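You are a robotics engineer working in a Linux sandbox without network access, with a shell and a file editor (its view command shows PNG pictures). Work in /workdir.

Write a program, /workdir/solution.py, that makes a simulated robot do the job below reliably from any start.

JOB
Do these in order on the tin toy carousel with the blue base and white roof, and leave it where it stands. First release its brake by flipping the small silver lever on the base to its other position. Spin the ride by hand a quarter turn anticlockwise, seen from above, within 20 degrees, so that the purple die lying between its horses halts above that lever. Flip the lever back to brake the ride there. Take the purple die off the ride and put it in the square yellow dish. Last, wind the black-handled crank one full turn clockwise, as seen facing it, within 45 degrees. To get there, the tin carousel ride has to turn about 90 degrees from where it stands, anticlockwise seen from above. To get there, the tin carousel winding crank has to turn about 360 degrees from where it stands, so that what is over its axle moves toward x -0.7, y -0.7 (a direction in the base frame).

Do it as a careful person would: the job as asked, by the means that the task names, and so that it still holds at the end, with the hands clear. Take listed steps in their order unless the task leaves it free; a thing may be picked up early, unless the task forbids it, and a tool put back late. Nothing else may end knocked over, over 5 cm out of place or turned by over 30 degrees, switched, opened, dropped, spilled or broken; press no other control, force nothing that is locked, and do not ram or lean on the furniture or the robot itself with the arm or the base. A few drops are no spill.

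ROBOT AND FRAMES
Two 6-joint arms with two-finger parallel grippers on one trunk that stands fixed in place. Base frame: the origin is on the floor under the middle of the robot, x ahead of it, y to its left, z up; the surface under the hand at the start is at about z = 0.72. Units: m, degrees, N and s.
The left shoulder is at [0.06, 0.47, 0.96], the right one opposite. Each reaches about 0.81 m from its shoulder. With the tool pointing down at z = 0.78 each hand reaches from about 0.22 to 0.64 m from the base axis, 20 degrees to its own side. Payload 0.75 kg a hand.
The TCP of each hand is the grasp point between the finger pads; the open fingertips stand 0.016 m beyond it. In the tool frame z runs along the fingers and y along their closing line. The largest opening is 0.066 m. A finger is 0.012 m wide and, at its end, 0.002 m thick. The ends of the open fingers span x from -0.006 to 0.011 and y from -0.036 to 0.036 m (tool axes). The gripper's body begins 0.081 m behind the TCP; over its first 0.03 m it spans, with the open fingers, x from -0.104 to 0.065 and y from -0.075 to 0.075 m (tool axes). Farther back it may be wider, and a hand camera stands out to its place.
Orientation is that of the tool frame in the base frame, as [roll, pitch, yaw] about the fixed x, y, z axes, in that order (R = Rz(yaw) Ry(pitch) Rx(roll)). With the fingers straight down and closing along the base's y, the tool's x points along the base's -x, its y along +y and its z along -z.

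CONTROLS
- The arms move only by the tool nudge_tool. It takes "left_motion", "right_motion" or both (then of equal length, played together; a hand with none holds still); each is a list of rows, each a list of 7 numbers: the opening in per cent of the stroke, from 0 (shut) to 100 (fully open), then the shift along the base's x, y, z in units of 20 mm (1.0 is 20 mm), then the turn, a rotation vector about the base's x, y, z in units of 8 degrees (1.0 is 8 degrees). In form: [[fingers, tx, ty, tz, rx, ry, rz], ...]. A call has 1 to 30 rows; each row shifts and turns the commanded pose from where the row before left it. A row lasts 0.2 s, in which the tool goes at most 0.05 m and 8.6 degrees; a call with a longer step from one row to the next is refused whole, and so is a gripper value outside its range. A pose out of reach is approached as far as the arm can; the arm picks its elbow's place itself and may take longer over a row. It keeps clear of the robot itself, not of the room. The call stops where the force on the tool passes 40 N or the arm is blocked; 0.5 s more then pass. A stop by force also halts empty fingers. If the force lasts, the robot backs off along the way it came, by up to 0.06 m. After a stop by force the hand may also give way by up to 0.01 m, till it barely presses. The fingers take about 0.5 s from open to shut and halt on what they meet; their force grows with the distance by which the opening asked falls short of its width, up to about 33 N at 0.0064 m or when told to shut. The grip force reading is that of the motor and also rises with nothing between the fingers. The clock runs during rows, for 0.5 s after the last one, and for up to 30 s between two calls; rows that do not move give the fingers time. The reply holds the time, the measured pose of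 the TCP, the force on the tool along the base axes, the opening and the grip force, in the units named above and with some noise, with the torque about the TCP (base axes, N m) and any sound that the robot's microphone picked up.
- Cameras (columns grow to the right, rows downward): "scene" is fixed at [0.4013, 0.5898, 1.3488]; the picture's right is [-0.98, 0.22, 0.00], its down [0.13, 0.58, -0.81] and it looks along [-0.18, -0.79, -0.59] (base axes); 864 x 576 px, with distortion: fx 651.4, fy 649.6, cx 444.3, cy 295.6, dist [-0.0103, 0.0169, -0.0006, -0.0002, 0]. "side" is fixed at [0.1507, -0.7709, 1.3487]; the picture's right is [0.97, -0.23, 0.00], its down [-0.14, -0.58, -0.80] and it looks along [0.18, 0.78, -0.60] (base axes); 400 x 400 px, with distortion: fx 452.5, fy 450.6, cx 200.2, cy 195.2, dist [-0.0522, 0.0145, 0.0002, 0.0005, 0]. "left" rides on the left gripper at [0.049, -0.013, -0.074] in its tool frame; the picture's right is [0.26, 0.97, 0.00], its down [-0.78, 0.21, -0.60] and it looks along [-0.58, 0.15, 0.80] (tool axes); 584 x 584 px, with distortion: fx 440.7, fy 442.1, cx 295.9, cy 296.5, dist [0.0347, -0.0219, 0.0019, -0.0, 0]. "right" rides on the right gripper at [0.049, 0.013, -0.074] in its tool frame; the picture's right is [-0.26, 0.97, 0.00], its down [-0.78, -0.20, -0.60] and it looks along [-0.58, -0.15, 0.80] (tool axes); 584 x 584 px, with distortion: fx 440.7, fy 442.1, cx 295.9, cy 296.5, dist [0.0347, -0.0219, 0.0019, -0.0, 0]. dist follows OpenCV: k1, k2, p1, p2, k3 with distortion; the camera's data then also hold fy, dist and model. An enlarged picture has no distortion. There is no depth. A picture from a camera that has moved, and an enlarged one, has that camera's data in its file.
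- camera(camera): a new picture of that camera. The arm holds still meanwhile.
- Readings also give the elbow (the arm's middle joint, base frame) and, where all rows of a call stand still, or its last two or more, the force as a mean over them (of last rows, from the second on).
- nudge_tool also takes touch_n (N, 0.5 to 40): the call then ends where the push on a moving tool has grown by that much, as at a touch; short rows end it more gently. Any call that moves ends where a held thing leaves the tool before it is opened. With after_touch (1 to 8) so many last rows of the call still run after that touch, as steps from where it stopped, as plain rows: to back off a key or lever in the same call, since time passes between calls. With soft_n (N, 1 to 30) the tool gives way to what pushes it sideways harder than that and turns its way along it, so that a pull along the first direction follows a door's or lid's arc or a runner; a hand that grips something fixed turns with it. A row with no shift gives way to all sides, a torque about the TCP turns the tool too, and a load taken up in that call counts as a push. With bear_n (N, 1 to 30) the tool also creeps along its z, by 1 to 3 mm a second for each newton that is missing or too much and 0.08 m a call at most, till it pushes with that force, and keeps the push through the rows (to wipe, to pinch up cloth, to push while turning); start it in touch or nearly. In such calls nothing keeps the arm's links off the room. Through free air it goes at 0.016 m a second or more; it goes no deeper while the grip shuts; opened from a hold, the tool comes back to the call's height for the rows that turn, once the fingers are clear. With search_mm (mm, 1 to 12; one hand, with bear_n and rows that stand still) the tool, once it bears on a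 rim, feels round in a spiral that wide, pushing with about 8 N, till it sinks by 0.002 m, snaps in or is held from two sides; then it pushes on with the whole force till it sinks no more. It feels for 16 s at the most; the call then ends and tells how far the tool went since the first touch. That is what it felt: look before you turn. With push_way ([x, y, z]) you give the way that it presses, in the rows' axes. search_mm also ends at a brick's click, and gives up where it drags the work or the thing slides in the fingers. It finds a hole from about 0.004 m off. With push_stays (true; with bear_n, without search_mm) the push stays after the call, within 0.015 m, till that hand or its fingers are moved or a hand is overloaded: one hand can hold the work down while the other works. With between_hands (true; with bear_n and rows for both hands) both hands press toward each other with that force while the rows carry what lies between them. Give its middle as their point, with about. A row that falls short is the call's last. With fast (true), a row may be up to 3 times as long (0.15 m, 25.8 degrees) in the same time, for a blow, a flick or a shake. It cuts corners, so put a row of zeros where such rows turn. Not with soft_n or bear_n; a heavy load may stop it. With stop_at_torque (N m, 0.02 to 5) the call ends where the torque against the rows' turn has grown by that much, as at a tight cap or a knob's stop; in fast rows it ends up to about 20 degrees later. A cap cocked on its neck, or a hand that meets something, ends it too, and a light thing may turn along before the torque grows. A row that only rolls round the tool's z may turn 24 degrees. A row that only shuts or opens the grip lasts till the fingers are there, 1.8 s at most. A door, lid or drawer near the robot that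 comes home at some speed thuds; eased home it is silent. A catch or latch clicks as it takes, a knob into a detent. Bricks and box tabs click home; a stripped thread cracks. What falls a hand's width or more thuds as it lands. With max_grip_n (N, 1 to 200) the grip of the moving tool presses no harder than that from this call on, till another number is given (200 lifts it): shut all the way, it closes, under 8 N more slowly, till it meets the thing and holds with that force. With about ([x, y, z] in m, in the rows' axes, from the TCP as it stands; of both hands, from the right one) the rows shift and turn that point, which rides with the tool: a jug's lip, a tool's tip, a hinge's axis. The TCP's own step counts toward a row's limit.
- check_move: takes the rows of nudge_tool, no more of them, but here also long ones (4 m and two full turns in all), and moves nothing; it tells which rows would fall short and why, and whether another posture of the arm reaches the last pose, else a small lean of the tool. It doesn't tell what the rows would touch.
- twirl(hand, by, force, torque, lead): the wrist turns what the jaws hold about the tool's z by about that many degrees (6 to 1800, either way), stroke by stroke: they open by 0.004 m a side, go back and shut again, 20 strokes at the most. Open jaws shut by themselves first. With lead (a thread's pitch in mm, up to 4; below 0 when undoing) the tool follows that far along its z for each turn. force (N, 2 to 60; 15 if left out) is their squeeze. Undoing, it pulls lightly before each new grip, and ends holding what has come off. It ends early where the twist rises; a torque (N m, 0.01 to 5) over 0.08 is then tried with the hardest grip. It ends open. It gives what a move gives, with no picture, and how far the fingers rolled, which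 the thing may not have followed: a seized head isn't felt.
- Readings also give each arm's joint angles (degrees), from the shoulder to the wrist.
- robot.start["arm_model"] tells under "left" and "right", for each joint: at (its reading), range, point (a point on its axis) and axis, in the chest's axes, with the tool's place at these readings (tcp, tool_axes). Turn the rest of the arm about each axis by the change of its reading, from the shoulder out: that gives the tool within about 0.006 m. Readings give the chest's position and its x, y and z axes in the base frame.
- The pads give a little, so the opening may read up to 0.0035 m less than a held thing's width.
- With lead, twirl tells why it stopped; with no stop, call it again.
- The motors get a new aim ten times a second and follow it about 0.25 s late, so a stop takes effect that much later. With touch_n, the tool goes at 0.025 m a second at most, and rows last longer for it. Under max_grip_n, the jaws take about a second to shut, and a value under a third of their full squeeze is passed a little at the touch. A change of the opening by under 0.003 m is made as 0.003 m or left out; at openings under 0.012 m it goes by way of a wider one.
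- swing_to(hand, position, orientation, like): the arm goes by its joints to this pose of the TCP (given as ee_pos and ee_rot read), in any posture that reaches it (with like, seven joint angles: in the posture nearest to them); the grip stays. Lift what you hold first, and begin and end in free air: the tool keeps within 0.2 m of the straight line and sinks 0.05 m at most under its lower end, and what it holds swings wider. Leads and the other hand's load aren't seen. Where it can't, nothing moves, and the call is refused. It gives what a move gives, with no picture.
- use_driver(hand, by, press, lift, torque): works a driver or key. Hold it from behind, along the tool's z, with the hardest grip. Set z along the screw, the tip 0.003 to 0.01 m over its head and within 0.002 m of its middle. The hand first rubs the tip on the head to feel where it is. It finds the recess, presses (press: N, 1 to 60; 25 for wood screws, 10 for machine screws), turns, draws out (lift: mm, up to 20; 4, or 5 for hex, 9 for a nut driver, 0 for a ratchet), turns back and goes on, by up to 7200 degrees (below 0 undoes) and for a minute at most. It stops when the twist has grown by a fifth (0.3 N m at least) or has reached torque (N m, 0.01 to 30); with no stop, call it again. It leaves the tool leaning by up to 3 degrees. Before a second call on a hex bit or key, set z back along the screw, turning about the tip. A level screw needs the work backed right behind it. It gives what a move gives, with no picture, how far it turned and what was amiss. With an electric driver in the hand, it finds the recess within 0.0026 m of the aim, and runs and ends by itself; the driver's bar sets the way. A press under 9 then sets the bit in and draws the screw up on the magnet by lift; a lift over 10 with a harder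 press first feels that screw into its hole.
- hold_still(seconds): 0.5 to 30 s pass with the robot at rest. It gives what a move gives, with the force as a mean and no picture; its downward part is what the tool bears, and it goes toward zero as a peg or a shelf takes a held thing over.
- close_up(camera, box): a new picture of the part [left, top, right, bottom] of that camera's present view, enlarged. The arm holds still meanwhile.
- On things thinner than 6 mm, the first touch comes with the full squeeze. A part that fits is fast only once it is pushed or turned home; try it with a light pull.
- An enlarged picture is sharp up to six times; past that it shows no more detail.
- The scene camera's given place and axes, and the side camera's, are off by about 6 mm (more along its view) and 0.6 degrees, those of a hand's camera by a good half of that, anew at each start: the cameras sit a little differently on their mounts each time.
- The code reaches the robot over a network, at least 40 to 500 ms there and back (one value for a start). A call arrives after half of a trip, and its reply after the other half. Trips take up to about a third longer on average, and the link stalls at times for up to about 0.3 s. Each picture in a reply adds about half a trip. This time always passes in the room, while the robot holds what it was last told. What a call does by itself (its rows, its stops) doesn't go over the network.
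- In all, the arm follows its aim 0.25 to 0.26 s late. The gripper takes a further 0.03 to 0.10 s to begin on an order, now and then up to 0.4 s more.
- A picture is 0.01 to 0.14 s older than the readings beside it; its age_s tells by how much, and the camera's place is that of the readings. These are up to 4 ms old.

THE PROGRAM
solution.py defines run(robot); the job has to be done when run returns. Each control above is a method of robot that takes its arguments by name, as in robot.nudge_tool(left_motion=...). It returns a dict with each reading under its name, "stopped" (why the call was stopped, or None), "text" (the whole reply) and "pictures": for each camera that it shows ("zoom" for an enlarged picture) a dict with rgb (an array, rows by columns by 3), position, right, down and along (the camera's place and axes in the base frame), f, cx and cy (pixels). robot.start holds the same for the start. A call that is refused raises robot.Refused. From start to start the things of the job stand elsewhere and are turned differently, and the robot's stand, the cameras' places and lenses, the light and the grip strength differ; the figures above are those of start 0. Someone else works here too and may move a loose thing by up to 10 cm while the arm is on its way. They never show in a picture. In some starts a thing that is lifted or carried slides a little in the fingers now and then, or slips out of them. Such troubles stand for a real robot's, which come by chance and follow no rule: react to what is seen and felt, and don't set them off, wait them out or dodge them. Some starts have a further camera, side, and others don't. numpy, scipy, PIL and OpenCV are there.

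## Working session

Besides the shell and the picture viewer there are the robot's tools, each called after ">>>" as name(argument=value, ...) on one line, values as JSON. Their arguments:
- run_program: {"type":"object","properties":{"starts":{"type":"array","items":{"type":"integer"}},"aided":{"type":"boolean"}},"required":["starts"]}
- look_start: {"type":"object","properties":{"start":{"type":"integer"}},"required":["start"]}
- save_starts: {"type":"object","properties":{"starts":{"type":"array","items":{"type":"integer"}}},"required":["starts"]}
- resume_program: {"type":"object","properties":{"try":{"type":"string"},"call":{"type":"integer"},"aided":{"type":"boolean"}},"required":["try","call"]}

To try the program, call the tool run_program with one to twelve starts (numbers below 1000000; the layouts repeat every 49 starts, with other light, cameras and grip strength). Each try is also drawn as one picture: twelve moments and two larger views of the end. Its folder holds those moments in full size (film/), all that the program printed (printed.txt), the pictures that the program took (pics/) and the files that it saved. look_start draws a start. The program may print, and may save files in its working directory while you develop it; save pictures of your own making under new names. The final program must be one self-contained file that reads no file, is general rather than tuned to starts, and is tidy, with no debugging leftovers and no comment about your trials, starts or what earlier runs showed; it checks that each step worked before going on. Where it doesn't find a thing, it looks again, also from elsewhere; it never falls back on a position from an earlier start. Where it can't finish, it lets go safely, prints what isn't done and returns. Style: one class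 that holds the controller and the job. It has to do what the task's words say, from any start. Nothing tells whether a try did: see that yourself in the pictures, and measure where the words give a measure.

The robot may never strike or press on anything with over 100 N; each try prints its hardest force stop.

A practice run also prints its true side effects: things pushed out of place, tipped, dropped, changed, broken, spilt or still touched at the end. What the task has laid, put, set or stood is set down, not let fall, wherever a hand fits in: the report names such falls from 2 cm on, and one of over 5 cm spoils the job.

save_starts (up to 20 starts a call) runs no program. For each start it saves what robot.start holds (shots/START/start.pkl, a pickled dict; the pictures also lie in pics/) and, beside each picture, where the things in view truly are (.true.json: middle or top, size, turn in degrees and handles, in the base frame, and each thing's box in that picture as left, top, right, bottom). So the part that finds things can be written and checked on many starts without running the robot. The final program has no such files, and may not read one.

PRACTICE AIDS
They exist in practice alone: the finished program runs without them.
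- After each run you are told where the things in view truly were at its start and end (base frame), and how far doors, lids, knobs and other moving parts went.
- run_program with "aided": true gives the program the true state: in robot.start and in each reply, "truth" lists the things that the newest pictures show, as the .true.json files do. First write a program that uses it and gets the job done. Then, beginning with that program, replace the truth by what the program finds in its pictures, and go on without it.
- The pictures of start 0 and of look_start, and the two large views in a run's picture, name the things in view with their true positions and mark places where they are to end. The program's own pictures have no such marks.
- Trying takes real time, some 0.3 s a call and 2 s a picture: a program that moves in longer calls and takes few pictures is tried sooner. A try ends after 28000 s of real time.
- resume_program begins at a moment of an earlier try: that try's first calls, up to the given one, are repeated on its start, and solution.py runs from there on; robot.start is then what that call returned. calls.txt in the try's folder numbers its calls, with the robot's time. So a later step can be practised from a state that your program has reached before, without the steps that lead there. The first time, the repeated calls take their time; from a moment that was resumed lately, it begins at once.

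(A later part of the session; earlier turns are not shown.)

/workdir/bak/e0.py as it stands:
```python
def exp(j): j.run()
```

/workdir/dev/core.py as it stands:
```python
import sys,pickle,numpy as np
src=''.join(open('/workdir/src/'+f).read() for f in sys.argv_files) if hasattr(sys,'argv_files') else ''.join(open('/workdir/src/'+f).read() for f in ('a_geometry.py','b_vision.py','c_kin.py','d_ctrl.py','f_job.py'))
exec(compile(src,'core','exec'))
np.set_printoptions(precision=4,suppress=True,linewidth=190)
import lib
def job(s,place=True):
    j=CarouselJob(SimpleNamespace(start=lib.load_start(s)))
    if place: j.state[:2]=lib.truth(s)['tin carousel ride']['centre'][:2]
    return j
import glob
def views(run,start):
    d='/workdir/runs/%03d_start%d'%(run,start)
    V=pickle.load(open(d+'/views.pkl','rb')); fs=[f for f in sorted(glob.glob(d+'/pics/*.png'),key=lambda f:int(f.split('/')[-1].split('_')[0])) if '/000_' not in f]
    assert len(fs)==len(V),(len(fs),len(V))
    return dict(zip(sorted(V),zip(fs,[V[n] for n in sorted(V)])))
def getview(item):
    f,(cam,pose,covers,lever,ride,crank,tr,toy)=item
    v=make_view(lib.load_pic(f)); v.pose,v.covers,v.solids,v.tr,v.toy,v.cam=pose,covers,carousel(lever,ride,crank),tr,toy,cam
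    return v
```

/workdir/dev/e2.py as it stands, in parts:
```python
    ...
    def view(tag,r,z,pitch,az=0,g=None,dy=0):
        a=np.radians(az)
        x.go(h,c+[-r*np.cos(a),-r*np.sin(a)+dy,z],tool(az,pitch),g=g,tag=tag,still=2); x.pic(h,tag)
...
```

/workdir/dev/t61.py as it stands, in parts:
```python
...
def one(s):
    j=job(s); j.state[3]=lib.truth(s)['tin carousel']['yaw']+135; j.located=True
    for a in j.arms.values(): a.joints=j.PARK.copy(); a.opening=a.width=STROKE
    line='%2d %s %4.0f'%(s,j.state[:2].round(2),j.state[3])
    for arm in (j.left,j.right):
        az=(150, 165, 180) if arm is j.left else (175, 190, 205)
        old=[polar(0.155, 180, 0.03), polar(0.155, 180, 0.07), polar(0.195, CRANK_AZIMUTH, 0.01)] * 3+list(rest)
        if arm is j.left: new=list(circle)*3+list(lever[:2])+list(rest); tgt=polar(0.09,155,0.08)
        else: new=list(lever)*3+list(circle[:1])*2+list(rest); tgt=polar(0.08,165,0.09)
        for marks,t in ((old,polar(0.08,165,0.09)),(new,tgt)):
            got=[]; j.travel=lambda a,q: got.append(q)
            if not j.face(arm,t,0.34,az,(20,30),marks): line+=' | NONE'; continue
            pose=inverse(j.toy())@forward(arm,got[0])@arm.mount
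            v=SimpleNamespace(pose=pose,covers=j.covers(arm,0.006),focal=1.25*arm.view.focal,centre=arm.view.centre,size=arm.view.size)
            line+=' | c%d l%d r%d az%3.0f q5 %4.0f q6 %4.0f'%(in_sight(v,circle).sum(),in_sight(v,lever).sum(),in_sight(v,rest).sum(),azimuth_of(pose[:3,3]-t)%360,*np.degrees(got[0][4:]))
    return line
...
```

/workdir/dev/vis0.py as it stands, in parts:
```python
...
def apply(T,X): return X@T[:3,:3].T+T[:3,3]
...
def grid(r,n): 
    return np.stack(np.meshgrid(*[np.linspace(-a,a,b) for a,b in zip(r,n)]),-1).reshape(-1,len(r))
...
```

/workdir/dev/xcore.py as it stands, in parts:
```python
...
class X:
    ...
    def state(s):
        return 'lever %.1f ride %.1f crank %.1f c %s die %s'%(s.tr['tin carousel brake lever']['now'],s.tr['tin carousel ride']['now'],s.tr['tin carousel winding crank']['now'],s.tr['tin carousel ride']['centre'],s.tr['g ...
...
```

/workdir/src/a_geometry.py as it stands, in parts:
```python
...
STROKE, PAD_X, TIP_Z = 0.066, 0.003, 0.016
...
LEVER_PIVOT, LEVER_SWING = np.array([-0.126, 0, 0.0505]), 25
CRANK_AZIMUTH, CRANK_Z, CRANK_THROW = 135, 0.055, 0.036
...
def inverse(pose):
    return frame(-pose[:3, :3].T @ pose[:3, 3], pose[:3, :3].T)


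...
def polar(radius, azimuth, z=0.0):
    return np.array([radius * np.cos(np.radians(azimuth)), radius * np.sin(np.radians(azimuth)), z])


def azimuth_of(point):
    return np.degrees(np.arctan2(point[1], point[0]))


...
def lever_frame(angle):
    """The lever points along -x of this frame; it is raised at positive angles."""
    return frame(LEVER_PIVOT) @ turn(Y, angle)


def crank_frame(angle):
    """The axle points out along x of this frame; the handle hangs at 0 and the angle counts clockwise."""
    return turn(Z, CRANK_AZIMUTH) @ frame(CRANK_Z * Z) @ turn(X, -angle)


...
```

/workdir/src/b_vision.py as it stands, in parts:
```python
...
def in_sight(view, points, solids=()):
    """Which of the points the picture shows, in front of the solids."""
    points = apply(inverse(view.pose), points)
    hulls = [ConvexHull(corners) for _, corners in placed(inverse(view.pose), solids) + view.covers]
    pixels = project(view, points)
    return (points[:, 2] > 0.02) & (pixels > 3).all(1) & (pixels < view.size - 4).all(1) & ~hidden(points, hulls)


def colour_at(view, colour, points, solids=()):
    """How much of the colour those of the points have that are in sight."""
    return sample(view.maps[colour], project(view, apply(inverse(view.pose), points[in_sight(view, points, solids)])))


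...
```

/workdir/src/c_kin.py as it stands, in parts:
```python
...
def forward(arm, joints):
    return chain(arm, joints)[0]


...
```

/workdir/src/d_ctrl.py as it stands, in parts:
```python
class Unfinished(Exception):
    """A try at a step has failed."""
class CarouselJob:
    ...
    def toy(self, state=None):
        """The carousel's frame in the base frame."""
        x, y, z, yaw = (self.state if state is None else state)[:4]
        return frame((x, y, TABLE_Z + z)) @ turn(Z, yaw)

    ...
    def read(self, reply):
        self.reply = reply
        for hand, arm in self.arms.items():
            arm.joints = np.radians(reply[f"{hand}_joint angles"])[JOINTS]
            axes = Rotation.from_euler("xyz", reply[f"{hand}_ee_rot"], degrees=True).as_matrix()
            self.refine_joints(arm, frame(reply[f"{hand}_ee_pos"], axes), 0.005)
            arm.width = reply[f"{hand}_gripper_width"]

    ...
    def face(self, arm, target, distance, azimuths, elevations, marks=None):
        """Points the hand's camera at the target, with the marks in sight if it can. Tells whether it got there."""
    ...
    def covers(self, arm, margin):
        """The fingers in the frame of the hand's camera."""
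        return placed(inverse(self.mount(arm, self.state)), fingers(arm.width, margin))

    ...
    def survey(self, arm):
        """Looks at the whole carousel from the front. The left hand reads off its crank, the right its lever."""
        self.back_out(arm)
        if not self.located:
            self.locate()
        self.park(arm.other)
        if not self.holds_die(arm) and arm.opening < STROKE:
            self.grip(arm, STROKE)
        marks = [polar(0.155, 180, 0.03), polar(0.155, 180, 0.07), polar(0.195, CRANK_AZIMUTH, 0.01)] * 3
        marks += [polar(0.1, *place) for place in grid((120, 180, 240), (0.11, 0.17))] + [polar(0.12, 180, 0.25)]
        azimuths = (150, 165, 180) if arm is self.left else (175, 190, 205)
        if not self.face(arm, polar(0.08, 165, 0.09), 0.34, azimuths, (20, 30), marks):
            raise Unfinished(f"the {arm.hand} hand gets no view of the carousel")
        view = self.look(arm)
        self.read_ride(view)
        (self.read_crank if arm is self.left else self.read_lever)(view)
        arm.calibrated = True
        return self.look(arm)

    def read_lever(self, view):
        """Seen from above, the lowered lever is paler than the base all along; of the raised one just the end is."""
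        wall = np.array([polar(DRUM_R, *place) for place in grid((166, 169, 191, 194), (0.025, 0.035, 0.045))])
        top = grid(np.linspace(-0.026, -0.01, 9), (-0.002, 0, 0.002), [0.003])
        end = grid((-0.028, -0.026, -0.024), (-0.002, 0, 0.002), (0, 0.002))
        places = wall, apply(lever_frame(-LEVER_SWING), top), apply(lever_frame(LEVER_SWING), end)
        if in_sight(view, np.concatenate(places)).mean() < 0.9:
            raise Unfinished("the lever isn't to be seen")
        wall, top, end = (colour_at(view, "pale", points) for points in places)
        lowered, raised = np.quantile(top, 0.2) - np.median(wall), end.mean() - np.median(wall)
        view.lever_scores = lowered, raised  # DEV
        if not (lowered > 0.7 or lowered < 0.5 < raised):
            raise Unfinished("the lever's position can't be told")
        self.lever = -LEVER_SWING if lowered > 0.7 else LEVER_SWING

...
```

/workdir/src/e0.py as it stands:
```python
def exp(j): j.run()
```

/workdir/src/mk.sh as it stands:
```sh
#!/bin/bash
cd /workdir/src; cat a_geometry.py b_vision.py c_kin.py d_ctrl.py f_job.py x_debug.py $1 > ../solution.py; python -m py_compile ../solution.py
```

```bash
cd /workdir/dev; sed -i "s/j.state\[3\]=lib.truth(s)\['tin carousel'\]\['yaw'\]+135; //; s/Pool(8)/Pool(2)/" t61.py; OMP_NUM_THREADS=1 python t61.py
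```

```text
 0 [0.52 0.  ]    0 | c3 l3 r7 az165 q5   45 q6  115 | c3 l4 r7 az150 q5   27 q6   61 | c4 l3 r4 az205 q5   78 q6   -9 | c0 l4 r6 az175 q5   71 q6  110
 1 [ 0.52 -0.05]    0 | c0 l3 r6 az165 q5   73 q6   45 | c3 l4 r7 az150 q5   30 q6   65 | c4 l3 r5 az205 q5   77 q6   -3 | c0 l4 r6 az205 q5   55 q6   68
 2 [0.52 0.  ]    0 | c3 l3 r7 az165 q5   45 q6  115 | c3 l4 r7 az150 q5   27 q6   61 | c4 l3 r5 az205 q5   78 q6   -9 | c1 l4 r5 az175 q5   72 q6   97
 3 [0.52 0.  ]    0 | c1 l3 r6 az180 q5   86 q6   53 | c3 l4 r7 az150 q5   27 q6   61 | c4 l4 r5 az205 q5   78 q6   -9 | c4 l4 r5 az205 q5   78 q6   -9
 4 [0.57 0.  ]    0 | c3 l3 r7 az165 q5   39 q6  110 | c3 l4 r7 az150 q5   24 q6   46 | c4 l3 r4 az205 q5   73 q6  -10 | c0 l4 r6 az175 q5   69 q6   92
 5 [0.57 0.1 ]    0 | c3 l3 r7 az165 q5   34 q6  116 | c4 l4 r6 az165 q5   33 q6   75 | c4 l3 r5 az205 q5   76 q6  -24 | c0 l4 r6 az190 q5   56 q6   95
 6 [ 0.52 -0.05]    0 | c4 l4 r4 az180 q5   58 q6 -132 | c4 l4 r5 az165 q5   47 q6   87 | c4 l3 r5 az205 q5   77 q6   -3 | c1 l4 r6 az205 q5   55 q6   68
 7 [ 0.52 -0.05]    0 | c4 l4 r5 az165 q5  -45 q6   63 | c3 l4 r7 az150 q5   30 q6   65 | c4 l4 r6 az175 q5  109 q6   11 | c4 l4 r6 az175 q5  109 q6   11
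 8 [ 0.52 -0.1 ]    0 | c3 l3 r7 az165 q5   50 q6  105 | c3 l4 r7 az150 q5   33 q6   66 | c4 l3 r5 az205 q5   77 q6    2 | c2 l4 r6 az175 q5  102 q6   19
 9 [0.52 0.05]    0 | c0 l3 r6 az165 q5   66 q6   50 | c4 l4 r5 az165 q5   41 q6   89 | c4 l3 r5 az205 q5   79 q6  -16 | c1 l4 r6 az175 q5   77 q6  103
10 [ 0.57 -0.05]    0 | c1 l3 r6 az165 q5   66 q6   59 | c4 l4 r5 az165 q5   43 q6   80 | c4 l4 r5 az205 q5   72 q6   -4 | c4 l4 r5 az205 q5   72 q6   -4
11 [0.57 0.  ]    0 | c1 l3 r6 az165 q5   62 q6   64 | c3 l4 r6 az150 q5   24 q6   46 | c4 l3 r5 az205 q5   73 q6  -10 | c0 l4 r6 az205 q5   53 q6   60
12 [0.52 0.  ]    0 | c3 l3 r7 az165 q5   45 q6  115 | c4 l4 r5 az165 q5   43 q6   89 | c3 l4 r5 az205 q5   78 q6   -9 | c3 l4 r5 az205 q5   78 q6   -9
13 [ 0.52 -0.1 ]    0 | c0 l3 r6 az165 q5   79 q6   40 | c4 l4 r5 az165 q5   50 q6   85 | c4 l4 r4 az205 q5   77 q6    2 | c0 l4 r6 az175 q5   63 q6  120
14 [0.52 0.  ]    0 | c4 l3 r7 az165 q5   45 q6  115 | c4 l4 r5 az165 q5   43 q6   89 | c4 l4 r5 az205 q5   78 q6   -9 | c4 l4 r5 az205 q5   78 q6   -9
15 [ 0.52 -0.1 ]    0 | c0 l3 r6 az165 q5   78 q6   40 | c4 l4 r5 az165 q5   50 q6   85 | c4 l3 r5 az205 q5   77 q6    2 | c0 l4 r6 az205 q5   54 q6   71
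16 [0.52 0.05]    0 | c4 l3 r5 az180 q5   59 q6 -120 | c4 l4 r5 az165 q5   41 q6   89 | c4 l4 r4 az205 q5   79 q6  -16 | c0 l4 r6 az175 q5   77 q6  103
17 [0.52 0.05]    0 | c3 l3 r7 az165 q5   43 q6  119 | c3 l4 r7 az150 q5   25 q6   54 | c4 l3 r5 az205 q5   79 q6  -16 | c0 l4 r6 az175 q5   77 q6  103
18 [ 0.52 -0.05]    0 | c0 l4 r6 az165 q5   73 q6   45 | c4 l4 r5 az165 q5   47 q6   88 | c3 l3 r5 az205 q5   77 q6   -3 | c4 l4 r4 az190 q5   88 q6   17
19 [ 0.47 -0.05]    0 | c1 l4 r6 az180 q5   97 q6   52 | c4 l4 r5 az165 q5   51 q6   94 | c4 l3 r5 az205 q5   82 q6   -3 | c0 l4 r6 az175 q5   70 q6  106
20 [0.57 0.  ]    0 | c1 l3 r6 az165 q5   62 q6   64 | c3 l4 r7 az150 q5   24 q6   46 | c4 l4 r5 az205 q5   73 q6  -10 | c4 l4 r5 az205 q5   73 q6  -10
21 [ 0.52 -0.05]    0 | c3 l3 r7 az165 q5   47 q6  110 | c3 l4 r7 az150 q5   30 q6   65 | c4 l3 r4 az205 q5   77 q6   -3 | c0 l4 r6 az205 q5   56 q6   67
22 [0.52 0.05]    0 | c0 l3 r6 az165 q5   66 q6   50 | c4 l4 r5 az165 q5   41 q6   89 | c4 l3 r5 az205 q5   79 q6  -15 | c1 l4 r5 az175 q5   79 q6   92
23 [ 0.52 -0.05]    0 | c4 l3 r7 az165 q5   47 q6  110 | c4 l4 r5 az165 q5   47 q6   88 | c4 l3 r5 az205 q5   77 q6   -3 | c0 l4 r6 az175 q5   66 q6  100
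24 [0.57 0.  ]    0 | c1 l3 r6 az165 q5   63 q6   64 | c4 l4 r5 az165 q5   39 q6   80 | c4 l3 r5 az205 q5   73 q6  -10 | c0 l4 r7 az205 q5   53 q6   60
25 [ 0.52 -0.1 ]    0 | c0 l3 r6 az165 q5   79 q6   41 | c3 l4 r7 az150 q5   33 q6   66 | c4 l4 r4 az205 q5   77 q6    2 | c0 l4 r6 az175 q5   63 q6  120
26 [ 0.57 -0.05]    0 | c1 l3 r6 az180 q5   88 q6   55 | c4 l4 r5 az165 q5   43 q6   80 | c4 l3 r4 az205 q5   72 q6   -4 | c0 l4 r6 az175 q5   63 q6   95
27 [ 0.52 -0.05]    0 | c0 l3 r6 az165 q5   73 q6   45 | c4 l4 r5 az165 q5   47 q6   87 | c4 l3 r5 az205 q5   77 q6   -3 | c0 l4 r6 az175 q5   66 q6  101
28 [0.52 0.  ]    0 | c3 l3 r7 az165 q5   45 q6  115 | c3 l4 r7 az150 q5   27 q6   62 | c4 l3 r5 az205 q5   78 q6   -9 | c1 l4 r6 az175 q5   71 q6  110
29 [ 0.57 -0.1 ]    0 | c0 l4 r6 az150 q5   66 q6    6 | c3 l4 r7 az150 q5   31 q6   54 | c4 l3 r5 az205 q5   71 q6    1 | c2 l4 r6 az175 q5   98 q6   15
30 [ 0.52 -0.05]    0 | c0 l3 r6 az165 q5   73 q6   45 | c3 l4 r7 az150 q5   30 q6   65 | c3 l4 r5 az205 q5   77 q6   -3 | c3 l4 r5 az205 q5   77 q6   -3
31 [0.57 0.  ]    0 | c0 l4 r6 az150 q5   47 q6   32 | c4 l4 r5 az165 q5   39 q6   81 | c4 l3 r5 az205 q5   73 q6  -10 | c1 l4 r5 az205 q5   53 q6   60
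32 [ 0.47 -0.05]    0 | c4 l4 r5 az180 q5   63 q6 -132 | c4 l4 r5 az165 q5   51 q6   94 | c4 l4 r5 az205 q5   82 q6   -3 | c4 l4 r5 az205 q5   82 q6   -3
33 [ 0.52 -0.1 ]    0 | c3 l3 r7 az165 q5   50 q6  104 | c3 l4 r7 az150 q5   34 q6   66 | c4 l3 r5 az205 q5   77 q6    2 | c0 l4 r6 az175 q5   62 q6  103
34 [ 0.52 -0.05]    0 | c2 l3 r7 az180 q5   66 q6   95 | c3 l4 r7 az150 q5   30 q6   65 | c4 l4 r4 az205 q5   77 q6   -3 | c0 l4 r6 az175 q5   67 q6  115
35 [ 0.52 -0.05]    0 | c3 l3 r7 az165 q5   47 q6  110 | c4 l4 r5 az165 q5   47 q6   88 | c4 l3 r5 az205 q5   77 q6   -3 | c0 l4 r6 az175 q5   66 q6  101
36 [ 0.52 -0.05]    0 | c0 l3 r6 az165 q5   73 q6   45 | c4 l4 r5 az165 q5   47 q6   88 | c3 l3 r5 az205 q5   77 q6   -3 | c0 l4 r6 az205 q5   56 q6   68
37 [0.52 0.05]    0 | c0 l3 r6 az165 q5   66 q6   50 | c3 l4 r7 az150 q5   25 q6   54 | c4 l3 r5 az205 q5   79 q6  -16 | c0 l4 r6 az175 q5   79 q6   92
38 [0.52 0.  ]    0 | c0 l3 r6 az165 q5   69 q6   48 | c3 l4 r7 az150 q5   27 q6   62 | c4 l3 r5 az205 q5   78 q6   -9 | c1 l4 r5 az175 q5   72 q6   97
```

```bash
cd /workdir/src; python - <<'E'
s=open('d_ctrl.py').read()
a=s.index('        marks = [polar(0.155, 180, 0.03)'); b=s.index('            raise Unfinished(f"the {arm.hand} hand gets no view')
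s=s[:a]+'''        marks = [polar(0.155, 180, 0.03), polar(0.155, 180, 0.07), polar(0.195, CRANK_AZIMUTH, 0.01)] * 3
        marks += [polar(0.1, *place) for place in grid((120, 180, 240), (0.11, 0.17))] + [polar(0.12, 180, 0.25)]
        target, azimuths = polar(0.08, 165, 0.09), (175, 190, 205)
        if arm is self.left:
            target, azimuths = polar(0.09, 155, 0.08), (150, 165, 180)
            marks += [apply(crank_frame(angle), (0.18, 0, -CRANK_THROW)) for angle in range(0, 360, 60)]
        if not self.face(arm, target, 0.34, azimuths, (20, 30), marks):
'''+s[b:]
old=s[s.index('        places = wall, apply'):s.index('        lowered, raised = np.quantile')]
s=s.replace(old,'''        top, end = apply(lever_frame(-LEVER_SWING), top), apply(lever_frame(LEVER_SWING), end)
        if not in_sight(view, np.r_[top, end]).all() or in_sight(view, wall).sum() < 3:
            raise Unfinished("the lever isn't to be seen")
        wall, top, end = (colour_at(view, "pale", points) for points in (wall, top, end))
''')
open('d_ctrl.py','w').write(s)
E
cd ../dev; python t60.py | head -9; cat > t62.py <<'E'
from core import *
from multiprocessing import Pool
circle=np.array([apply(crank_frame(a),(0.19,0,-0.045)) for a in (0,90,180,270)])
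rest=np.array([polar(0.1, *place) for place in grid((120, 180, 240), (0.11, 0.17))] + [polar(0.12, 180, 0.25)])
class Stop(Exception): pass
def one(s):
    j=job(s); j.located=True
    for a in j.arms.values(): a.joints=j.PARK.copy(); a.opening=a.width=STROKE; a.parked=True
    line='%2d %s'%(s,j.state[:2].round(2)); arm=j.left
    got=[]
    def tr(a,q): got.append(q); raise Stop
    j.travel=tr
    try: j.survey(arm)
    except Stop: pass
    pose=inverse(j.toy())@forward(arm,got[0])@arm.mount
    v=SimpleNamespace(pose=pose,covers=j.covers(arm,0.006),focal=1.25*arm.view.focal,centre=arm.view.centre,size=arm.view.size)
    return line+' c%s r%s az%3.0f q %s'%(in_sight(v,circle)*1,in_sight(v,rest)*1,azimuth_of(pose[:3,3]-polar(.09,155))%360,np.degrees(got[0]).round())
with Pool(2) as p:
    for l in p.map(one,range(39)): print(l)
E
OMP_NUM_THREADS=1 python t62.py
```

```text
((0, -25, 'ok'), 292)
((0, 25, 'ok'), 145)
((0.001, -25, 'ok'), 292)
((0.001, 25, 'ok'), 145)
((0.002, -25, 'WRONG'), 1)
((0.002, -25, 'ok'), 284)
((0.002, -25, "the lever's position can't be told"), 7)
((0.002, 25, 'ok'), 135)
((0.002, 25, "the lever's position can't be told"), 10)
 0 [0.52 0.  ] c[1 1 0 1] r[1 1 1 1 0 0 1] az165 q [ 78.   3. 119. -44.  43.  89.]
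 1 [ 0.52 -0.05] c[1 1 0 1] r[1 1 1 1 0 0 1] az165 q [ 80.  11. 108. -42.  47.  87.]
 2 [0.52 0.  ] c[1 1 0 1] r[1 1 1 1 0 0 1] az165 q [ 78.   3. 119. -44.  43.  89.]
 3 [0.52 0.  ] c[0 1 1 1] r[1 1 1 1 1 1 1] az150 q [ 67.  -8. 132. -36.  27.  61.]
 4 [0.57 0.  ] c[1 1 0 1] r[1 1 1 1 0 1 1] az165 q [ 77.   9. 126. -72.  38. 115.]
 5 [0.57 0.1 ] c[1 1 1 1] r[1 1 1 1 0 1 1] az165 q [ 62. -11. 135. -42.  33.  75.]
 6 [ 0.52 -0.05] c[1 1 1 1] r[1 1 1 1 0 0 1] az165 q [ 80.  11. 108. -42.  47.  87.]
 7 [ 0.52 -0.05] c[1 0 0 1] r[1 1 1 1 0 1 1] az165 q [ 87.  15. 116. -65.  46. 114.]
 8 [ 0.52 -0.1 ] c[1 1 0 1] r[1 1 1 1 0 0 1] az165 q [ 81.  19.  95. -40.  50.  85.]
 9 [0.52 0.05] c[1 1 1 1] r[1 1 1 1 0 0 1] az165 q [ 76.  -5. 129. -45.  41.  89.]
10 [ 0.57 -0.05] c[1 1 1 1] r[1 1 1 1 0 0 1] az165 q [ 73.  13. 105. -40.  43.  80.]
11 [0.57 0.  ] c[1 1 0 1] r[1 1 1 1 0 0 1] az165 q [ 70.   5. 116. -42.  39.  81.]
12 [0.52 0.  ] c[1 1 1 1] r[1 1 1 1 0 0 1] az165 q [ 78.   3. 119. -44.  43.  89.]
13 [ 0.52 -0.1 ] c[1 1 1 1] r[1 1 1 1 0 0 1] az165 q [ 81.  19.  95. -40.  50.  85.]
14 [0.52 0.  ] c[1 1 1 1] r[1 1 1 1 0 0 1] az165 q [ 78.   3. 119. -44.  43.  89.]
15 [ 0.52 -0.1 ] c[1 1 1 1] r[1 1 1 1 0 0 1] az165 q [ 81.  19.  95. -40.  50.  85.]
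16 [0.52 0.05] c[1 1 1 1] r[1 1 1 1 0 0 1] az165 q [ 76.  -6. 129. -46.  41.  89.]
17 [0.52 0.05] c[0 1 1 1] r[1 1 1 1 1 1 1] az150 q [ 62. -16. 140. -32.  25.  54.]
18 [ 0.52 -0.05] c[1 1 1 1] r[1 1 1 1 0 0 1] az165 q [ 80.  11. 108. -43.  47.  88.]
19 [ 0.47 -0.05] c[1 1 1 1] r[1 1 1 1 0 0 1] az165 q [ 87.  10. 109. -43.  51.  94.]
20 [0.57 0.  ] c[0 1 1 1] r[1 1 1 1 1 1 1] az150 q [ 58.  -4. 127. -27.  24.  46.]
21 [ 0.52 -0.05] c[0 1 1 1] r[1 1 1 1 1 1 1] az150 q [ 70.   0. 122. -37.  30.  65.]
22 [0.52 0.05] c[1 1 1 1] r[1 1 1 1 0 0 1] az165 q [ 76.  -5. 129. -45.  41.  89.]
23 [ 0.52 -0.05] c[1 1 1 1] r[1 1 1 1 0 0 1] az165 q [ 80.  11. 108. -43.  47.  88.]
24 [0.57 0.  ] c[1 1 1 1] r[1 1 1 1 0 0 1] az165 q [ 70.   5. 116. -42.  39.  80.]
25 [ 0.52 -0.1 ] c[1 1 0 1] r[1 1 1 1 0 0 1] az165 q [ 81.  19.  95. -40.  50.  85.]
26 [ 0.57 -0.05] c[1 1 1 1] r[1 1 1 1 0 0 1] az165 q [ 73.  13. 105. -40.  43.  80.]
27 [ 0.52 -0.05] c[1 1 1 1] r[1 1 1 1 0 0 1] az165 q [ 80.  11. 108. -42.  47.  87.]
28 [0.52 0.  ] c[1 1 0 1] r[1 1 1 1 0 0 1] az165 q [ 78.   3. 119. -44.  44.  89.]
29 [ 0.57 -0.1 ] c[0 1 1 1] r[1 1 1 1 1 1 1] az150 q [ 66.  11. 108. -30.  31.  54.]
30 [ 0.52 -0.05] c[1 1 0 1] r[1 1 1 1 0 0 1] az165 q [ 80.  11. 108. -42.  47.  87.]
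31 [0.57 0.  ] c[1 1 1 1] r[1 1 1 1 0 0 1] az165 q [ 70.   5. 116. -42.  39.  81.]
32 [ 0.47 -0.05] c[1 1 1 1] r[1 1 1 1 0 0 1] az165 q [ 87.  10. 109. -43.  51.  94.]
33 [ 0.52 -0.1 ] c[0 1 1 1] r[1 1 1 1 1 1 1] az150 q [ 73.   8. 112. -36.  34.  66.]
34 [ 0.52 -0.05] c[1 1 0 1] r[1 1 1 1 1 1 1] az165 q [ 80.  11. 108. -43.  47.  88.]
35 [ 0.52 -0.05] c[1 1 1 1] r[1 1 1 1 0 0 1] az165 q [ 80.  11. 108. -43.  47.  88.]
36 [ 0.52 -0.05] c[1 1 1 1] r[1 1 1 1 0 0 1] az165 q [ 80.  11. 108. -42.  47.  88.]
37 [0.52 0.05] c[1 1 0 1] r[1 1 1 1 0 0 1] az165 q [ 76.  -5. 129. -45.  41.  89.]
38 [0.52 0.  ] c[1 1 0 1] r[1 1 1 1 0 0 1] az165 q [ 78.   3. 119. -44.  43.  89.]
```

```bash
cd /workdir/src; sed -i 's/polar(0.09, 155, 0.08), (150, 165, 180)/polar(0.09, 155, 0.08), (158, 168, 180)/' d_ctrl.py; cd ../dev; OMP_NUM_THREADS=1 python t62.py | cut -c1-200 | awk '{print}' | sed 's/^.*] c/c/; s/ q .*//' | sort | uniq -c; cd ../src; ./mk.sh e0.py; ls ../runs | sed 's/.*start//' | sort -nu | tr '\n' ' '
```

```text
      1 c[1 0 1 1] r[1 1 1 1 1 1 1] az158
      4 c[1 1 0 1] r[1 1 1 1 0 0 1] az158
      6 c[1 1 0 1] r[1 1 1 1 0 0 1] az168
      6 c[1 1 0 1] r[1 1 1 1 0 1 1] az158
     13 c[1 1 0 1] r[1 1 1 1 1 1 1] az158
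      1 c[1 1 0 1] r[1 1 1 1 1 1 1] az168
      1 c[1 1 1 1] r[1 1 1 1 0 0 1] az158
      7 c[1 1 1 1] r[1 1 1 1 0 0 1] az168
0 2 4 5 11 14 17 18 19 30 37 52 54 57 59 65 73 78 81 98 99 100 102 104 105 107 109 110 111 113 116 119 120 121 123 126 129 152 164 166 167 173 180 182 184 201 210 213 223 230 232 233 234 
```

>>> run_program(starts=[232,233,250,262,264,277,275,269])

```text
start 232: the program ran to its end; ended at 477 s after 305 calls; force stops 0; side effects: none; picture: runs/039_start232/film.png
truly, at the start (base frame, m): tin carousel brake lever middle [0.38, -0.049, 0.763], turned to -0.0 degrees (shut 0.0, open 50.0); tin carousel ride middle [0.52, -0.05, 0.95], turned to 0.0 degrees (shut 0.0, open 360.0); game die middle [0.537, 0.012, 0.843], turned -99.0 degrees; finished badge dish middle [0.374, -0.354, 0.732], turned 45.0 degrees; tin carousel winding crank middle [0.404, 0.066, 0.744], turned to -0.0 degrees (shut 0.0, open 360.0); tin carousel middle [0.52, -0.05, 0.773], turned -135.0 degrees
truly, at the end (base frame, m): tin carousel brake lever middle [0.38, -0.049, 0.763], turned to -0.0 degrees (shut 0.0, open 50.0); tin carousel ride middle [0.52, -0.05, 0.95], turned to 86.3 degrees (shut 0.0, open 360.0); game die middle [0.376, -0.336, 0.733], turned -19.0 degrees; finished badge dish middle [0.376, -0.353, 0.732], turned 45.0 degrees; tin carousel winding crank middle [0.403, 0.065, 0.744], turned to 357.9 degrees (shut 0.0, open 360.0); toy truck middle [0.33, -0.61, 0.733], turned -140.0 degrees
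truly, parts that move: tin carousel brake lever turns from 0 (shut) to 50 (open) degrees: -0 at the start, -0 to 50 on the way, -0 at the end; tin carousel ride turns from 0 (shut) to 360 (open) degrees: 0 at the start, -1.1 to 86.3 on the way, 86.3 at the end; tin carousel winding crank turns from 0 (shut) to 360 (open) degrees: -0 at the start, -0.6 to 357.9 on the way, 357.9 at the end
Setback in winding the crank: the left arm can't reach
The job is done.
cpu 52

start 233: the program ran to its end; ended at 540 s after 300 calls; force stops 0; side effects: none; picture: runs/039_start233/film.png
truly, at the start (base frame, m): tin carousel brake lever middle [0.38, 0.051, 0.763], turned to -0.0 degrees (shut 0.0, open 50.0); tin carousel ride middle [0.52, 0.05, 0.95], turned to 0.0 degrees (shut 0.0, open 360.0); game die middle [0.503, 0.08, 0.843], turned -42.0 degrees; finished badge dish middle [0.548, -0.294, 0.732], turned 129.0 degrees; tin carousel winding crank middle [0.404, 0.166, 0.744], turned to -0.0 degrees (shut 0.0, open 360.0); tin carousel middle [0.52, 0.05, 0.773], turned -135.0 degrees
truly, at the end (base frame, m): tin carousel brake lever middle [0.379, 0.051, 0.763], turned to -0.0 degrees (shut 0.0, open 50.0); tin carousel ride middle [0.519, 0.052, 0.95], turned to 88.0 degrees (shut 0.0, open 360.0); game die middle [0.549, -0.294, 0.733], turned 68.0 degrees; finished badge dish middle [0.548, -0.294, 0.732], turned 129.0 degrees; tin carousel winding crank middle [0.399, 0.164, 0.744], turned to 355.5 degrees (shut 0.0, open 360.0); toy truck middle [0.33, -0.51, 0.733], turned -140.0 degrees; toy robot middle [0.36, -0.67, 0.786], turned -90.0 degrees
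truly, parts that move: tin carousel brake lever turns from 0 (shut) to 50 (open) degrees: -0 at the start, -0 to 50 on the way, -0 at the end; tin carousel ride turns from 0 (shut) to 360 (open) degrees: 0 at the start, -1 to 90.4 on the way, 88 at the end; tin carousel winding crank turns from 0 (shut) to 360 (open) degrees: -0 at the start, -0.9 to 355.5 on the way, 355.5 at the end
The job is done.
cpu 51

start 250: the program ran to its end; ended at 435 s after 278 calls; force stops 0; side effects: none; picture: runs/039_start250/film.png
truly, at the start (base frame, m): tin carousel brake lever middle [0.43, 0.101, 0.763], turned to -0.0 degrees (shut 0.0, open 50.0); tin carousel ride middle [0.57, 0.1, 0.95], turned to -0.0 degrees (shut 0.0, open 360.0); game die middle [0.552, 0.152, 0.843], turned 170.0 degrees; finished badge dish middle [0.457, -0.269, 0.732], turned 174.0 degrees; tin carousel winding crank middle [0.454, 0.216, 0.744], turned to 0.0 degrees (shut 0.0, open 360.0); tin carousel middle [0.57, 0.1, 0.773], turned -135.0 degrees
truly, at the end (base frame, m): tin carousel brake lever middle [0.429, 0.1, 0.763], turned to -0.0 degrees (shut 0.0, open 50.0); tin carousel ride middle [0.569, 0.102, 0.95], turned to 91.7 degrees (shut 0.0, open 360.0); game die middle [0.451, -0.27, 0.733], turned -101.0 degrees; finished badge dish middle [0.457, -0.269, 0.732], turned 174.0 degrees; tin carousel winding crank middle [0.449, 0.214, 0.744], turned to 358.0 degrees (shut 0.0, open 360.0); toy truck middle [0.38, -0.46, 0.733], turned -140.0 degrees; toy robot middle [0.41, -0.62, 0.786], turned -90.0 degrees
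truly, parts that move: tin carousel brake lever turns from 0 (shut) to 50 (open) degrees: -0 at the start, -0 to 50 on the way, -0 at the end; tin carousel ride turns from 0 (shut) to 360 (open) degrees: -0 at the start, -0.8 to 94.3 on the way, 91.7 at the end; tin carousel winding crank turns from 0 (shut) to 360 (open) degrees: 0 at the start, -1 to 358 on the way, 358 at the end
The job is done.
cpu 48

start 262: the program ran to its end; ended at 480 s after 305 calls; force stops 0; side effects: none; picture: runs/039_start262/film.png
truly, at the start (base frame, m): tin carousel brake lever middle [0.38, 0.051, 0.763], turned to -0.0 degrees (shut 0.0, open 50.0); tin carousel ride middle [0.52, 0.05, 0.95], turned to 0.0 degrees (shut 0.0, open 360.0); game die middle [0.51, 0.074, 0.843], turned -145.0 degrees; finished badge dish middle [0.387, -0.341, 0.732], turned 43.0 degrees; tin carousel winding crank middle [0.404, 0.166, 0.744], turned to -0.0 degrees (shut 0.0, open 360.0); tin carousel middle [0.52, 0.05, 0.773], turned -135.0 degrees
truly, at the end (base frame, m): tin carousel brake lever middle [0.378, 0.049, 0.763], turned to -0.0 degrees (shut 0.0, open 50.0); tin carousel ride middle [0.518, 0.053, 0.95], turned to 86.2 degrees (shut 0.0, open 360.0); game die middle [0.387, -0.339, 0.733], turned -77.0 degrees; finished badge dish middle [0.387, -0.341, 0.732], turned 43.0 degrees; tin carousel winding crank middle [0.394, 0.161, 0.744], turned to 350.3 degrees (shut 0.0, open 360.0); toy truck middle [0.33, -0.51, 0.733], turned -140.0 degrees; toy robot middle [0.36, -0.67, 0.786], turned -90.0 degrees; soft dusting brush middle [0.48, -0.57, 0.74], turned -90.0 degrees
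truly, parts that move: tin carousel brake lever turns from 0 (shut) to 50 (open) degrees: -0 at the start, -0 to 50 on the way, -0 at the end; tin carousel ride turns from 0 (shut) to 360 (open) degrees: 0 at the start, -1.5 to 94.4 on the way, 86.2 at the end; tin carousel winding crank turns from 0 (shut) to 360 (open) degrees: -0 at the start, -0.1 to 350.3 on the way, 350.3 at the end
The job is done.
cpu 51

start 264: the program ran to its end; ended at 449 s after 276 calls; force stops 0; side effects: none; picture: runs/039_start264/film.png
truly, at the start (base frame, m): tin carousel brake lever middle [0.33, -0.049, 0.763], turned to -0.0 degrees (shut 0.0, open 50.0); tin carousel ride middle [0.47, -0.05, 0.95], turned to 0.0 degrees (shut 0.0, open 360.0); game die middle [0.487, -0.014, 0.843], turned -163.0 degrees; finished badge dish middle [0.427, -0.382, 0.732], turned -18.0 degrees; tin carousel winding crank middle [0.354, 0.066, 0.744], turned to -0.0 degrees (shut 0.0, open 360.0); tin carousel middle [0.47, -0.05, 0.773], turned -135.0 degrees
truly, at the end (base frame, m): tin carousel brake lever middle [0.328, -0.05, 0.763], turned to -0.0 degrees (shut 0.0, open 50.0); tin carousel ride middle [0.468, -0.049, 0.95], turned to 88.4 degrees (shut 0.0, open 360.0); game die middle [0.424, -0.374, 0.733], turned -114.0 degrees; finished badge dish middle [0.427, -0.382, 0.732], turned -18.0 degrees; tin carousel winding crank middle [0.349, 0.064, 0.744], turned to 358.1 degrees (shut 0.0, open 360.0); toy truck middle [0.28, -0.61, 0.733], turned -140.0 degrees
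truly, parts that move: tin carousel brake lever turns from 0 (shut) to 50 (open) degrees: -0 at the start, -0 to 50 on the way, -0 at the end; tin carousel ride turns from 0 (shut) to 360 (open) degrees: 0 at the start, -1.3 to 90 on the way, 88.4 at the end; tin carousel winding crank turns from 0 (shut) to 360 (open) degrees: -0 at the start, -0 to 358.1 on the way, 358.1 at the end
The job is done.
cpu 50

start 277: the program ran to its end; ended at 442 s after 270 calls; force stops 0; side effects: none; picture: runs/039_start277/film.png
truly, at the start (base frame, m): tin carousel brake lever middle [0.33, -0.049, 0.763], turned to -0.0 degrees (shut 0.0, open 50.0); tin carousel ride middle [0.47, -0.05, 0.95], turned to 0.0 degrees (shut 0.0, open 360.0); game die middle [0.489, 0.022, 0.843], turned 165.0 degrees; finished badge dish middle [0.345, -0.429, 0.732], turned 142.0 degrees; tin carousel winding crank middle [0.354, 0.066, 0.744], turned to -0.0 degrees (shut 0.0, open 360.0); tin carousel middle [0.47, -0.05, 0.773], turned -135.0 degrees
truly, at the end (base frame, m): tin carousel brake lever middle [0.329, -0.049, 0.763], turned to -0.0 degrees (shut 0.0, open 50.0); tin carousel ride middle [0.469, -0.049, 0.95], turned to 89.8 degrees (shut 0.0, open 360.0); game die middle [0.354, -0.431, 0.733], turned -130.0 degrees; finished badge dish middle [0.345, -0.429, 0.732], turned 142.0 degrees; tin carousel winding crank middle [0.349, 0.063, 0.744], turned to 353.9 degrees (shut 0.0, open 360.0); toy truck middle [0.28, -0.61, 0.733], turned -140.0 degrees
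truly, parts that move: tin carousel brake lever turns from 0 (shut) to 50 (open) degrees: -0 at the start, -0 to 50 on the way, -0 at the end; tin carousel ride turns from 0 (shut) to 360 (open) degrees: 0 at the start, -1.1 to 90.2 on the way, 89.8 at the end; tin carousel winding crank turns from 0 (shut) to 360 (open) degrees: -0 at the start, -0.2 to 353.9 on the way, 353.9 at the end
The job is done.
cpu 44

start 275: the program ran to its end; ended at 553 s after 290 calls; force stops 0; side effects: none; picture: runs/039_start275/film.png
truly, at the start (base frame, m): tin carousel brake lever middle [0.38, -0.049, 0.763], turned to -0.0 degrees (shut 0.0, open 50.0); tin carousel ride middle [0.52, -0.05, 0.95], turned to 0.0 degrees (shut 0.0, open 360.0); game die middle [0.518, -0.018, 0.843], turned -140.0 degrees; finished badge dish middle [0.469, -0.416, 0.732], turned -95.0 degrees; tin carousel winding crank middle [0.404, 0.066, 0.744], turned to -0.0 degrees (shut 0.0, open 360.0); tin carousel middle [0.52, -0.05, 0.773], turned -135.0 degrees
truly, at the end (base frame, m): tin carousel brake lever middle [0.38, -0.049, 0.763], turned to -0.0 degrees (shut 0.0, open 50.0); tin carousel ride middle [0.52, -0.049, 0.95], turned to 92.1 degrees (shut 0.0, open 360.0); game die middle [0.466, -0.409, 0.733], turned -76.0 degrees; finished badge dish middle [0.472, -0.416, 0.732], turned -95.0 degrees; tin carousel winding crank middle [0.399, 0.062, 0.745], turned to 349.5 degrees (shut 0.0, open 360.0); toy truck middle [0.33, -0.61, 0.733], turned -140.0 degrees
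truly, parts that move: tin carousel brake lever turns from 0 (shut) to 50 (open) degrees: -0 at the start, -0 to 50 on the way, -0 at the end; tin carousel ride turns from 0 (shut) to 360 (open) degrees: 0 at the start, -1.5 to 92.1 on the way, 92.1 at the end; tin carousel winding crank turns from 0 (shut) to 360 (open) degrees: -0 at the start, -0.3 to 349.5 on the way, 349.5 at the end
The job is done.
cpu 51

start 269: the program ran to its end; ended at 500 s after 266 calls; force stops 0; side effects: none; picture: runs/039_start269/film.png
truly, at the start (base frame, m): tin carousel brake lever middle [0.43, 0.001, 0.763], turned to -0.0 degrees (shut 0.0, open 50.0); tin carousel ride middle [0.57, 0.0, 0.95], turned to 0.0 degrees (shut 0.0, open 360.0); game die middle [0.567, 0.044, 0.843], turned -125.0 degrees; finished badge dish middle [0.394, -0.364, 0.732], turned 124.0 degrees; tin carousel winding crank middle [0.454, 0.116, 0.744], turned to -0.0 degrees (shut 0.0, open 360.0); tin carousel middle [0.57, 0.0, 0.773], turned -135.0 degrees
truly, at the end (base frame, m): tin carousel brake lever middle [0.429, 0.001, 0.763], turned to -0.0 degrees (shut 0.0, open 50.0); tin carousel ride middle [0.569, 0.0, 0.95], turned to 89.2 degrees (shut 0.0, open 360.0); game die middle [0.404, -0.366, 0.733], turned 163.0 degrees; finished badge dish middle [0.394, -0.364, 0.732], turned 124.0 degrees; tin carousel winding crank middle [0.45, 0.112, 0.744], turned to 352.0 degrees (shut 0.0, open 360.0); toy truck middle [0.38, -0.56, 0.733], turned -140.0 degrees
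truly, parts that move: tin carousel brake lever turns from 0 (shut) to 50 (open) degrees: -0 at the start, -0 to 50 on the way, -0 at the end; tin carousel ride turns from 0 (shut) to 360 (open) degrees: 0 at the start, -1.2 to 89.3 on the way, 89.2 at the end; tin carousel winding crank turns from 0 (shut) to 360 (open) degrees: -0 at the start, -0 to 352 on the way, 352 at the end
The job is done.
cpu 48
```

```bash
cd /workdir/runs; grep -n -B14 -A14 SETBACK 039_start232/trace.txt | cut -c1-190; grep -h "parts" 039_start*/trace.txt | cut -c1-90 | awk 'NR%3==1' | head -30; grep -h "parts Crank" 039_start*/trace.txt | cut -c1-90
```

```text
167-  plan l 81 0.2s [ 45.     -65.      70.       0.018    0.0218] merit 25.5 score 24.5 q [  26.   48.   93. -104.  -71.  -57.]
168-  glide 210 211 l err [-0.1  0.6 -2.7] F [-12.   9.   7.] w 31.6 g 0 
169- look 212 l m 0.37 h 28 jump [-0.   0.1  0.1] 0.2 ride 86.3 crank 247 yaw -0.6 
170-  glide 212 213 l err [-1.2  0.4 -0.6] F [-12.   9.   8.] w 31.6 g 0 
171-  grip 214 l F [-16.  11.  10.] w 21.1 g 33
172-  push 215 l 0 err [1. 1. 1.] F [11. -8. -1.] w 20.7 g 33 
173-      crank 291 [0.8] hold [ 0. -0. 30.]
174-  grip 216 l F [ 4. -3. -7.] w 32.0 g 0
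175-  plan l 81 0.3s [ 45.     -55.      70.       0.0137   0.0071] merit 24.2 score 21.8 q [  29.   45.   95. -108.  -61.  -57.]
176-  glide 220 221 l err [ 0.2  0.1 -1.5] F [-12.  10.   8.] w 32.0 g 0 
177- look 222 l m 0.85 h 66 jump [-0.2  0.3  0.5] 0.3 ride 86.3 crank 297 yaw -0.5 
178-  glide 222 223 l err [-0.2  0.3  0. ] F [-12.  10.   9.] w 32.0 g 0 
179-  grip 224 l F [0. 6. 8.] w 20.7 g 33
180-  grip 225 l F [-12.  10.   8.] w 31.6 g 0
181:SETBACK 225 <run_path>.Unfinished: the left arm can't reach
182-STEP 228 winding the crank
183-  grip 233 r F [2. 0. 3.] w 66.0 g 0
184-  plan r 27 0.0s [] merit 84.1 score 82.0 q [ 81.   6. 115. -48.  57.  44.]
185- look 237 r m 0.79 h 254 jump [ 1.6 -3.5 -0. ] 0.2 ride 86.3 crank 297 yaw -0.5 
186-  parts lever -25 [1.82 0.76] ride 0.58/0.35 [ 8.5  0.  -5.5 -1.7]
187- look 238 r m 0.81 h 258 jump [-0.9  0.4  0. ] 0.6 ride 86.3 crank 297 yaw -0.5 
188-  grip 241 l F [11. -2.  9.] w 65.6 g 0
189-  plan l 22 0.0s [] merit 109.9 score 107.3 q [ 84.   9. 126. -74.  37. 117.]
190- look 244 l m 0.81 h 315 jump [-2.5  2.7 -0.1] 0.1 ride 86.2 crank 301 yaw -0.5 
191-  parts Crank 0.73/0.00 ride 0.52/0.37 [ 9.3  0.  -4.9 -1.3]
192- look 245 l m 0.82 h 319 jump [-0.6  0.3 -0.1] 0.2 ride 86.2 crank 302 yaw -0.5 
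193-  plan r 36 0.0s [] merit 20.4 score 17.9 q [ 63.  17. 131.  64. -34.  54.]
194-  grip 246 r F [-1.  0. -8.] w 0.0 g 26
195- look 251 r m 0.97 h 104 jump [-0.9  2.4 -1.3] 0.4 ride 86.3 crank 302 yaw -0.6 
  parts Crank 0.72/-0.01 ride 0.58/0.44 [ 8.8  0.  -3.   0. ]
  parts lever 25 [-0.06  1.38] ride 0.58/0.35 [ 8.4  0.  -5.5 -2. ]
  parts lever -25 [1.47 1.  ] ride 0.75/0.41 [ 8.4  0.  -4.6 -0.7]
  parts Crank 0.70/-0.00 ride 0.54/0.38 [ 9.3  0.  -4.9 -1.3]
  parts lever -25 [1.88 0.44] ride 0.64/0.46 [ 9.4 -1.5 -3.   0. ]
  parts lever -25 [1.88 0.3 ] ride 0.65/0.44 [ 9.3  0.  -5.2 -1.5]
  parts Crank 0.72/0.00 ride 0.54/0.37 [ 9.5  0.  -4.9 -2.1]
  parts lever -25 [1.7  1.18] ride 0.68/0.38 [ 7.  -2.1 -0.3  0. ]
  parts lever -25 [1.68 1.4 ] ride 0.64/0.36 [ 8.5  0.  -4.7 -0.9]
  parts Crank 0.73/0.00 ride 0.56/0.40 [10.2  0.  -5.  -2.1]
  parts lever -25 [1.78 0.42] ride 0.59/0.35 [12.9 -2.2 -3.   0. ]
  parts lever -25 [1.83 0.55] ride 0.61/0.38 [ 9.5  0.  -4.8 -0.9]
  parts Crank 0.68/0.00 ride 0.49/0.34 [ 9.8  0.  -4.7 -1.7]
  parts lever -25 [1.88 0.66] ride 0.64/0.45 [ 8.4 -0.9 -3.   0. ]
  parts lever -25 [1.94 0.32] ride 0.64/0.43 [ 9.2  0.  -5.4 -1.5]
  parts Crank 0.74/0.00 ride 0.51/0.36 [ 8.8  0.  -5.1 -1.9]
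  parts lever -25 [1.77 0.16] ride 0.63/0.43 [12.9 -2.4 -3.   0. ]
  parts lever -25 [1.79 0.33] ride 0.59/0.39 [ 9.4  0.  -5.  -1.2]
  parts Crank 0.73/0.01 ride 0.59/0.45 [ 8.8  0.  -5.  -1.3]
  parts lever -25 [1.78 0.34] ride 0.55/0.36 [13.1 -2.4 -3.   0. ]
  parts lever -25 [1.79 0.41] ride 0.56/0.37 [ 9.5  0.  -5.2 -0.9]
  parts Crank 0.72/0.01 ride 0.57/0.42 [ 9.   0.  -5.3 -1.1]
  parts lever -25 [1.86 0.85] ride 0.66/0.37 [ 7.6 -1.9 -3.   0. ]
  parts lever -25 [1.84 0.76] ride 0.62/0.40 [ 8.9  0.  -4.9 -2.1]
  parts Crank 0.79/0.01 ride 0.62/0.48 [ 8.7  0.  -5.  -1.5]
  parts Crank 0.72/-0.01 ride 0.58/0.44 [ 8.8  0.  -3.   0. ]
  parts Crank 0.73/0.00 ride 0.52/0.37 [ 9.3  0.  -4.9 -1.3]
  parts Crank 0.70/-0.00 ride 0.54/0.38 [ 9.3  0.  -4.9 -1.3]
  parts Crank 0.74/0.00 ride 0.69/0.54 [10.5 -2.4 -3.   0. ]
  parts Crank 0.72/0.00 ride 0.54/0.37 [ 9.5  0.  -4.9 -2.1]
  parts Crank 0.71/-0.00 ride 0.57/0.41 [ 9.  -2.9 -3.   0. ]
  parts Crank 0.73/0.00 ride 0.56/0.40 [10.2  0.  -5.  -2.1]
  parts Crank 0.66/0.00 ride 0.64/0.49 [11.2 -1.7 -3.   0. ]
  parts Crank 0.68/0.00 ride 0.49/0.34 [ 9.8  0.  -4.7 -1.7]
  parts Crank 0.71/-0.00 ride 0.53/0.37 [11.9 -3.  -3.   0. ]
  parts Crank 0.74/0.00 ride 0.51/0.36 [ 8.8  0.  -5.1 -1.9]
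  parts Crank 0.73/0.00 ride 0.65/0.51 [ 8.   0.  -2.9  0. ]
  parts Crank 0.73/0.01 ride 0.59/0.45 [ 8.8  0.  -5.  -1.3]
  parts Crank 0.70/-0.00 ride 0.58/0.44 [11.7 -2.6 -3.   0. ]
  parts Crank 0.72/0.01 ride 0.57/0.42 [ 9.   0.  -5.3 -1.1]
  parts Crank 0.77/0.01 ride 0.65/0.51 [ 7.3  0.  -2.7  0. ]
  parts Crank 0.79/0.01 ride 0.62/0.48 [ 8.7  0.  -5.  -1.5]
```

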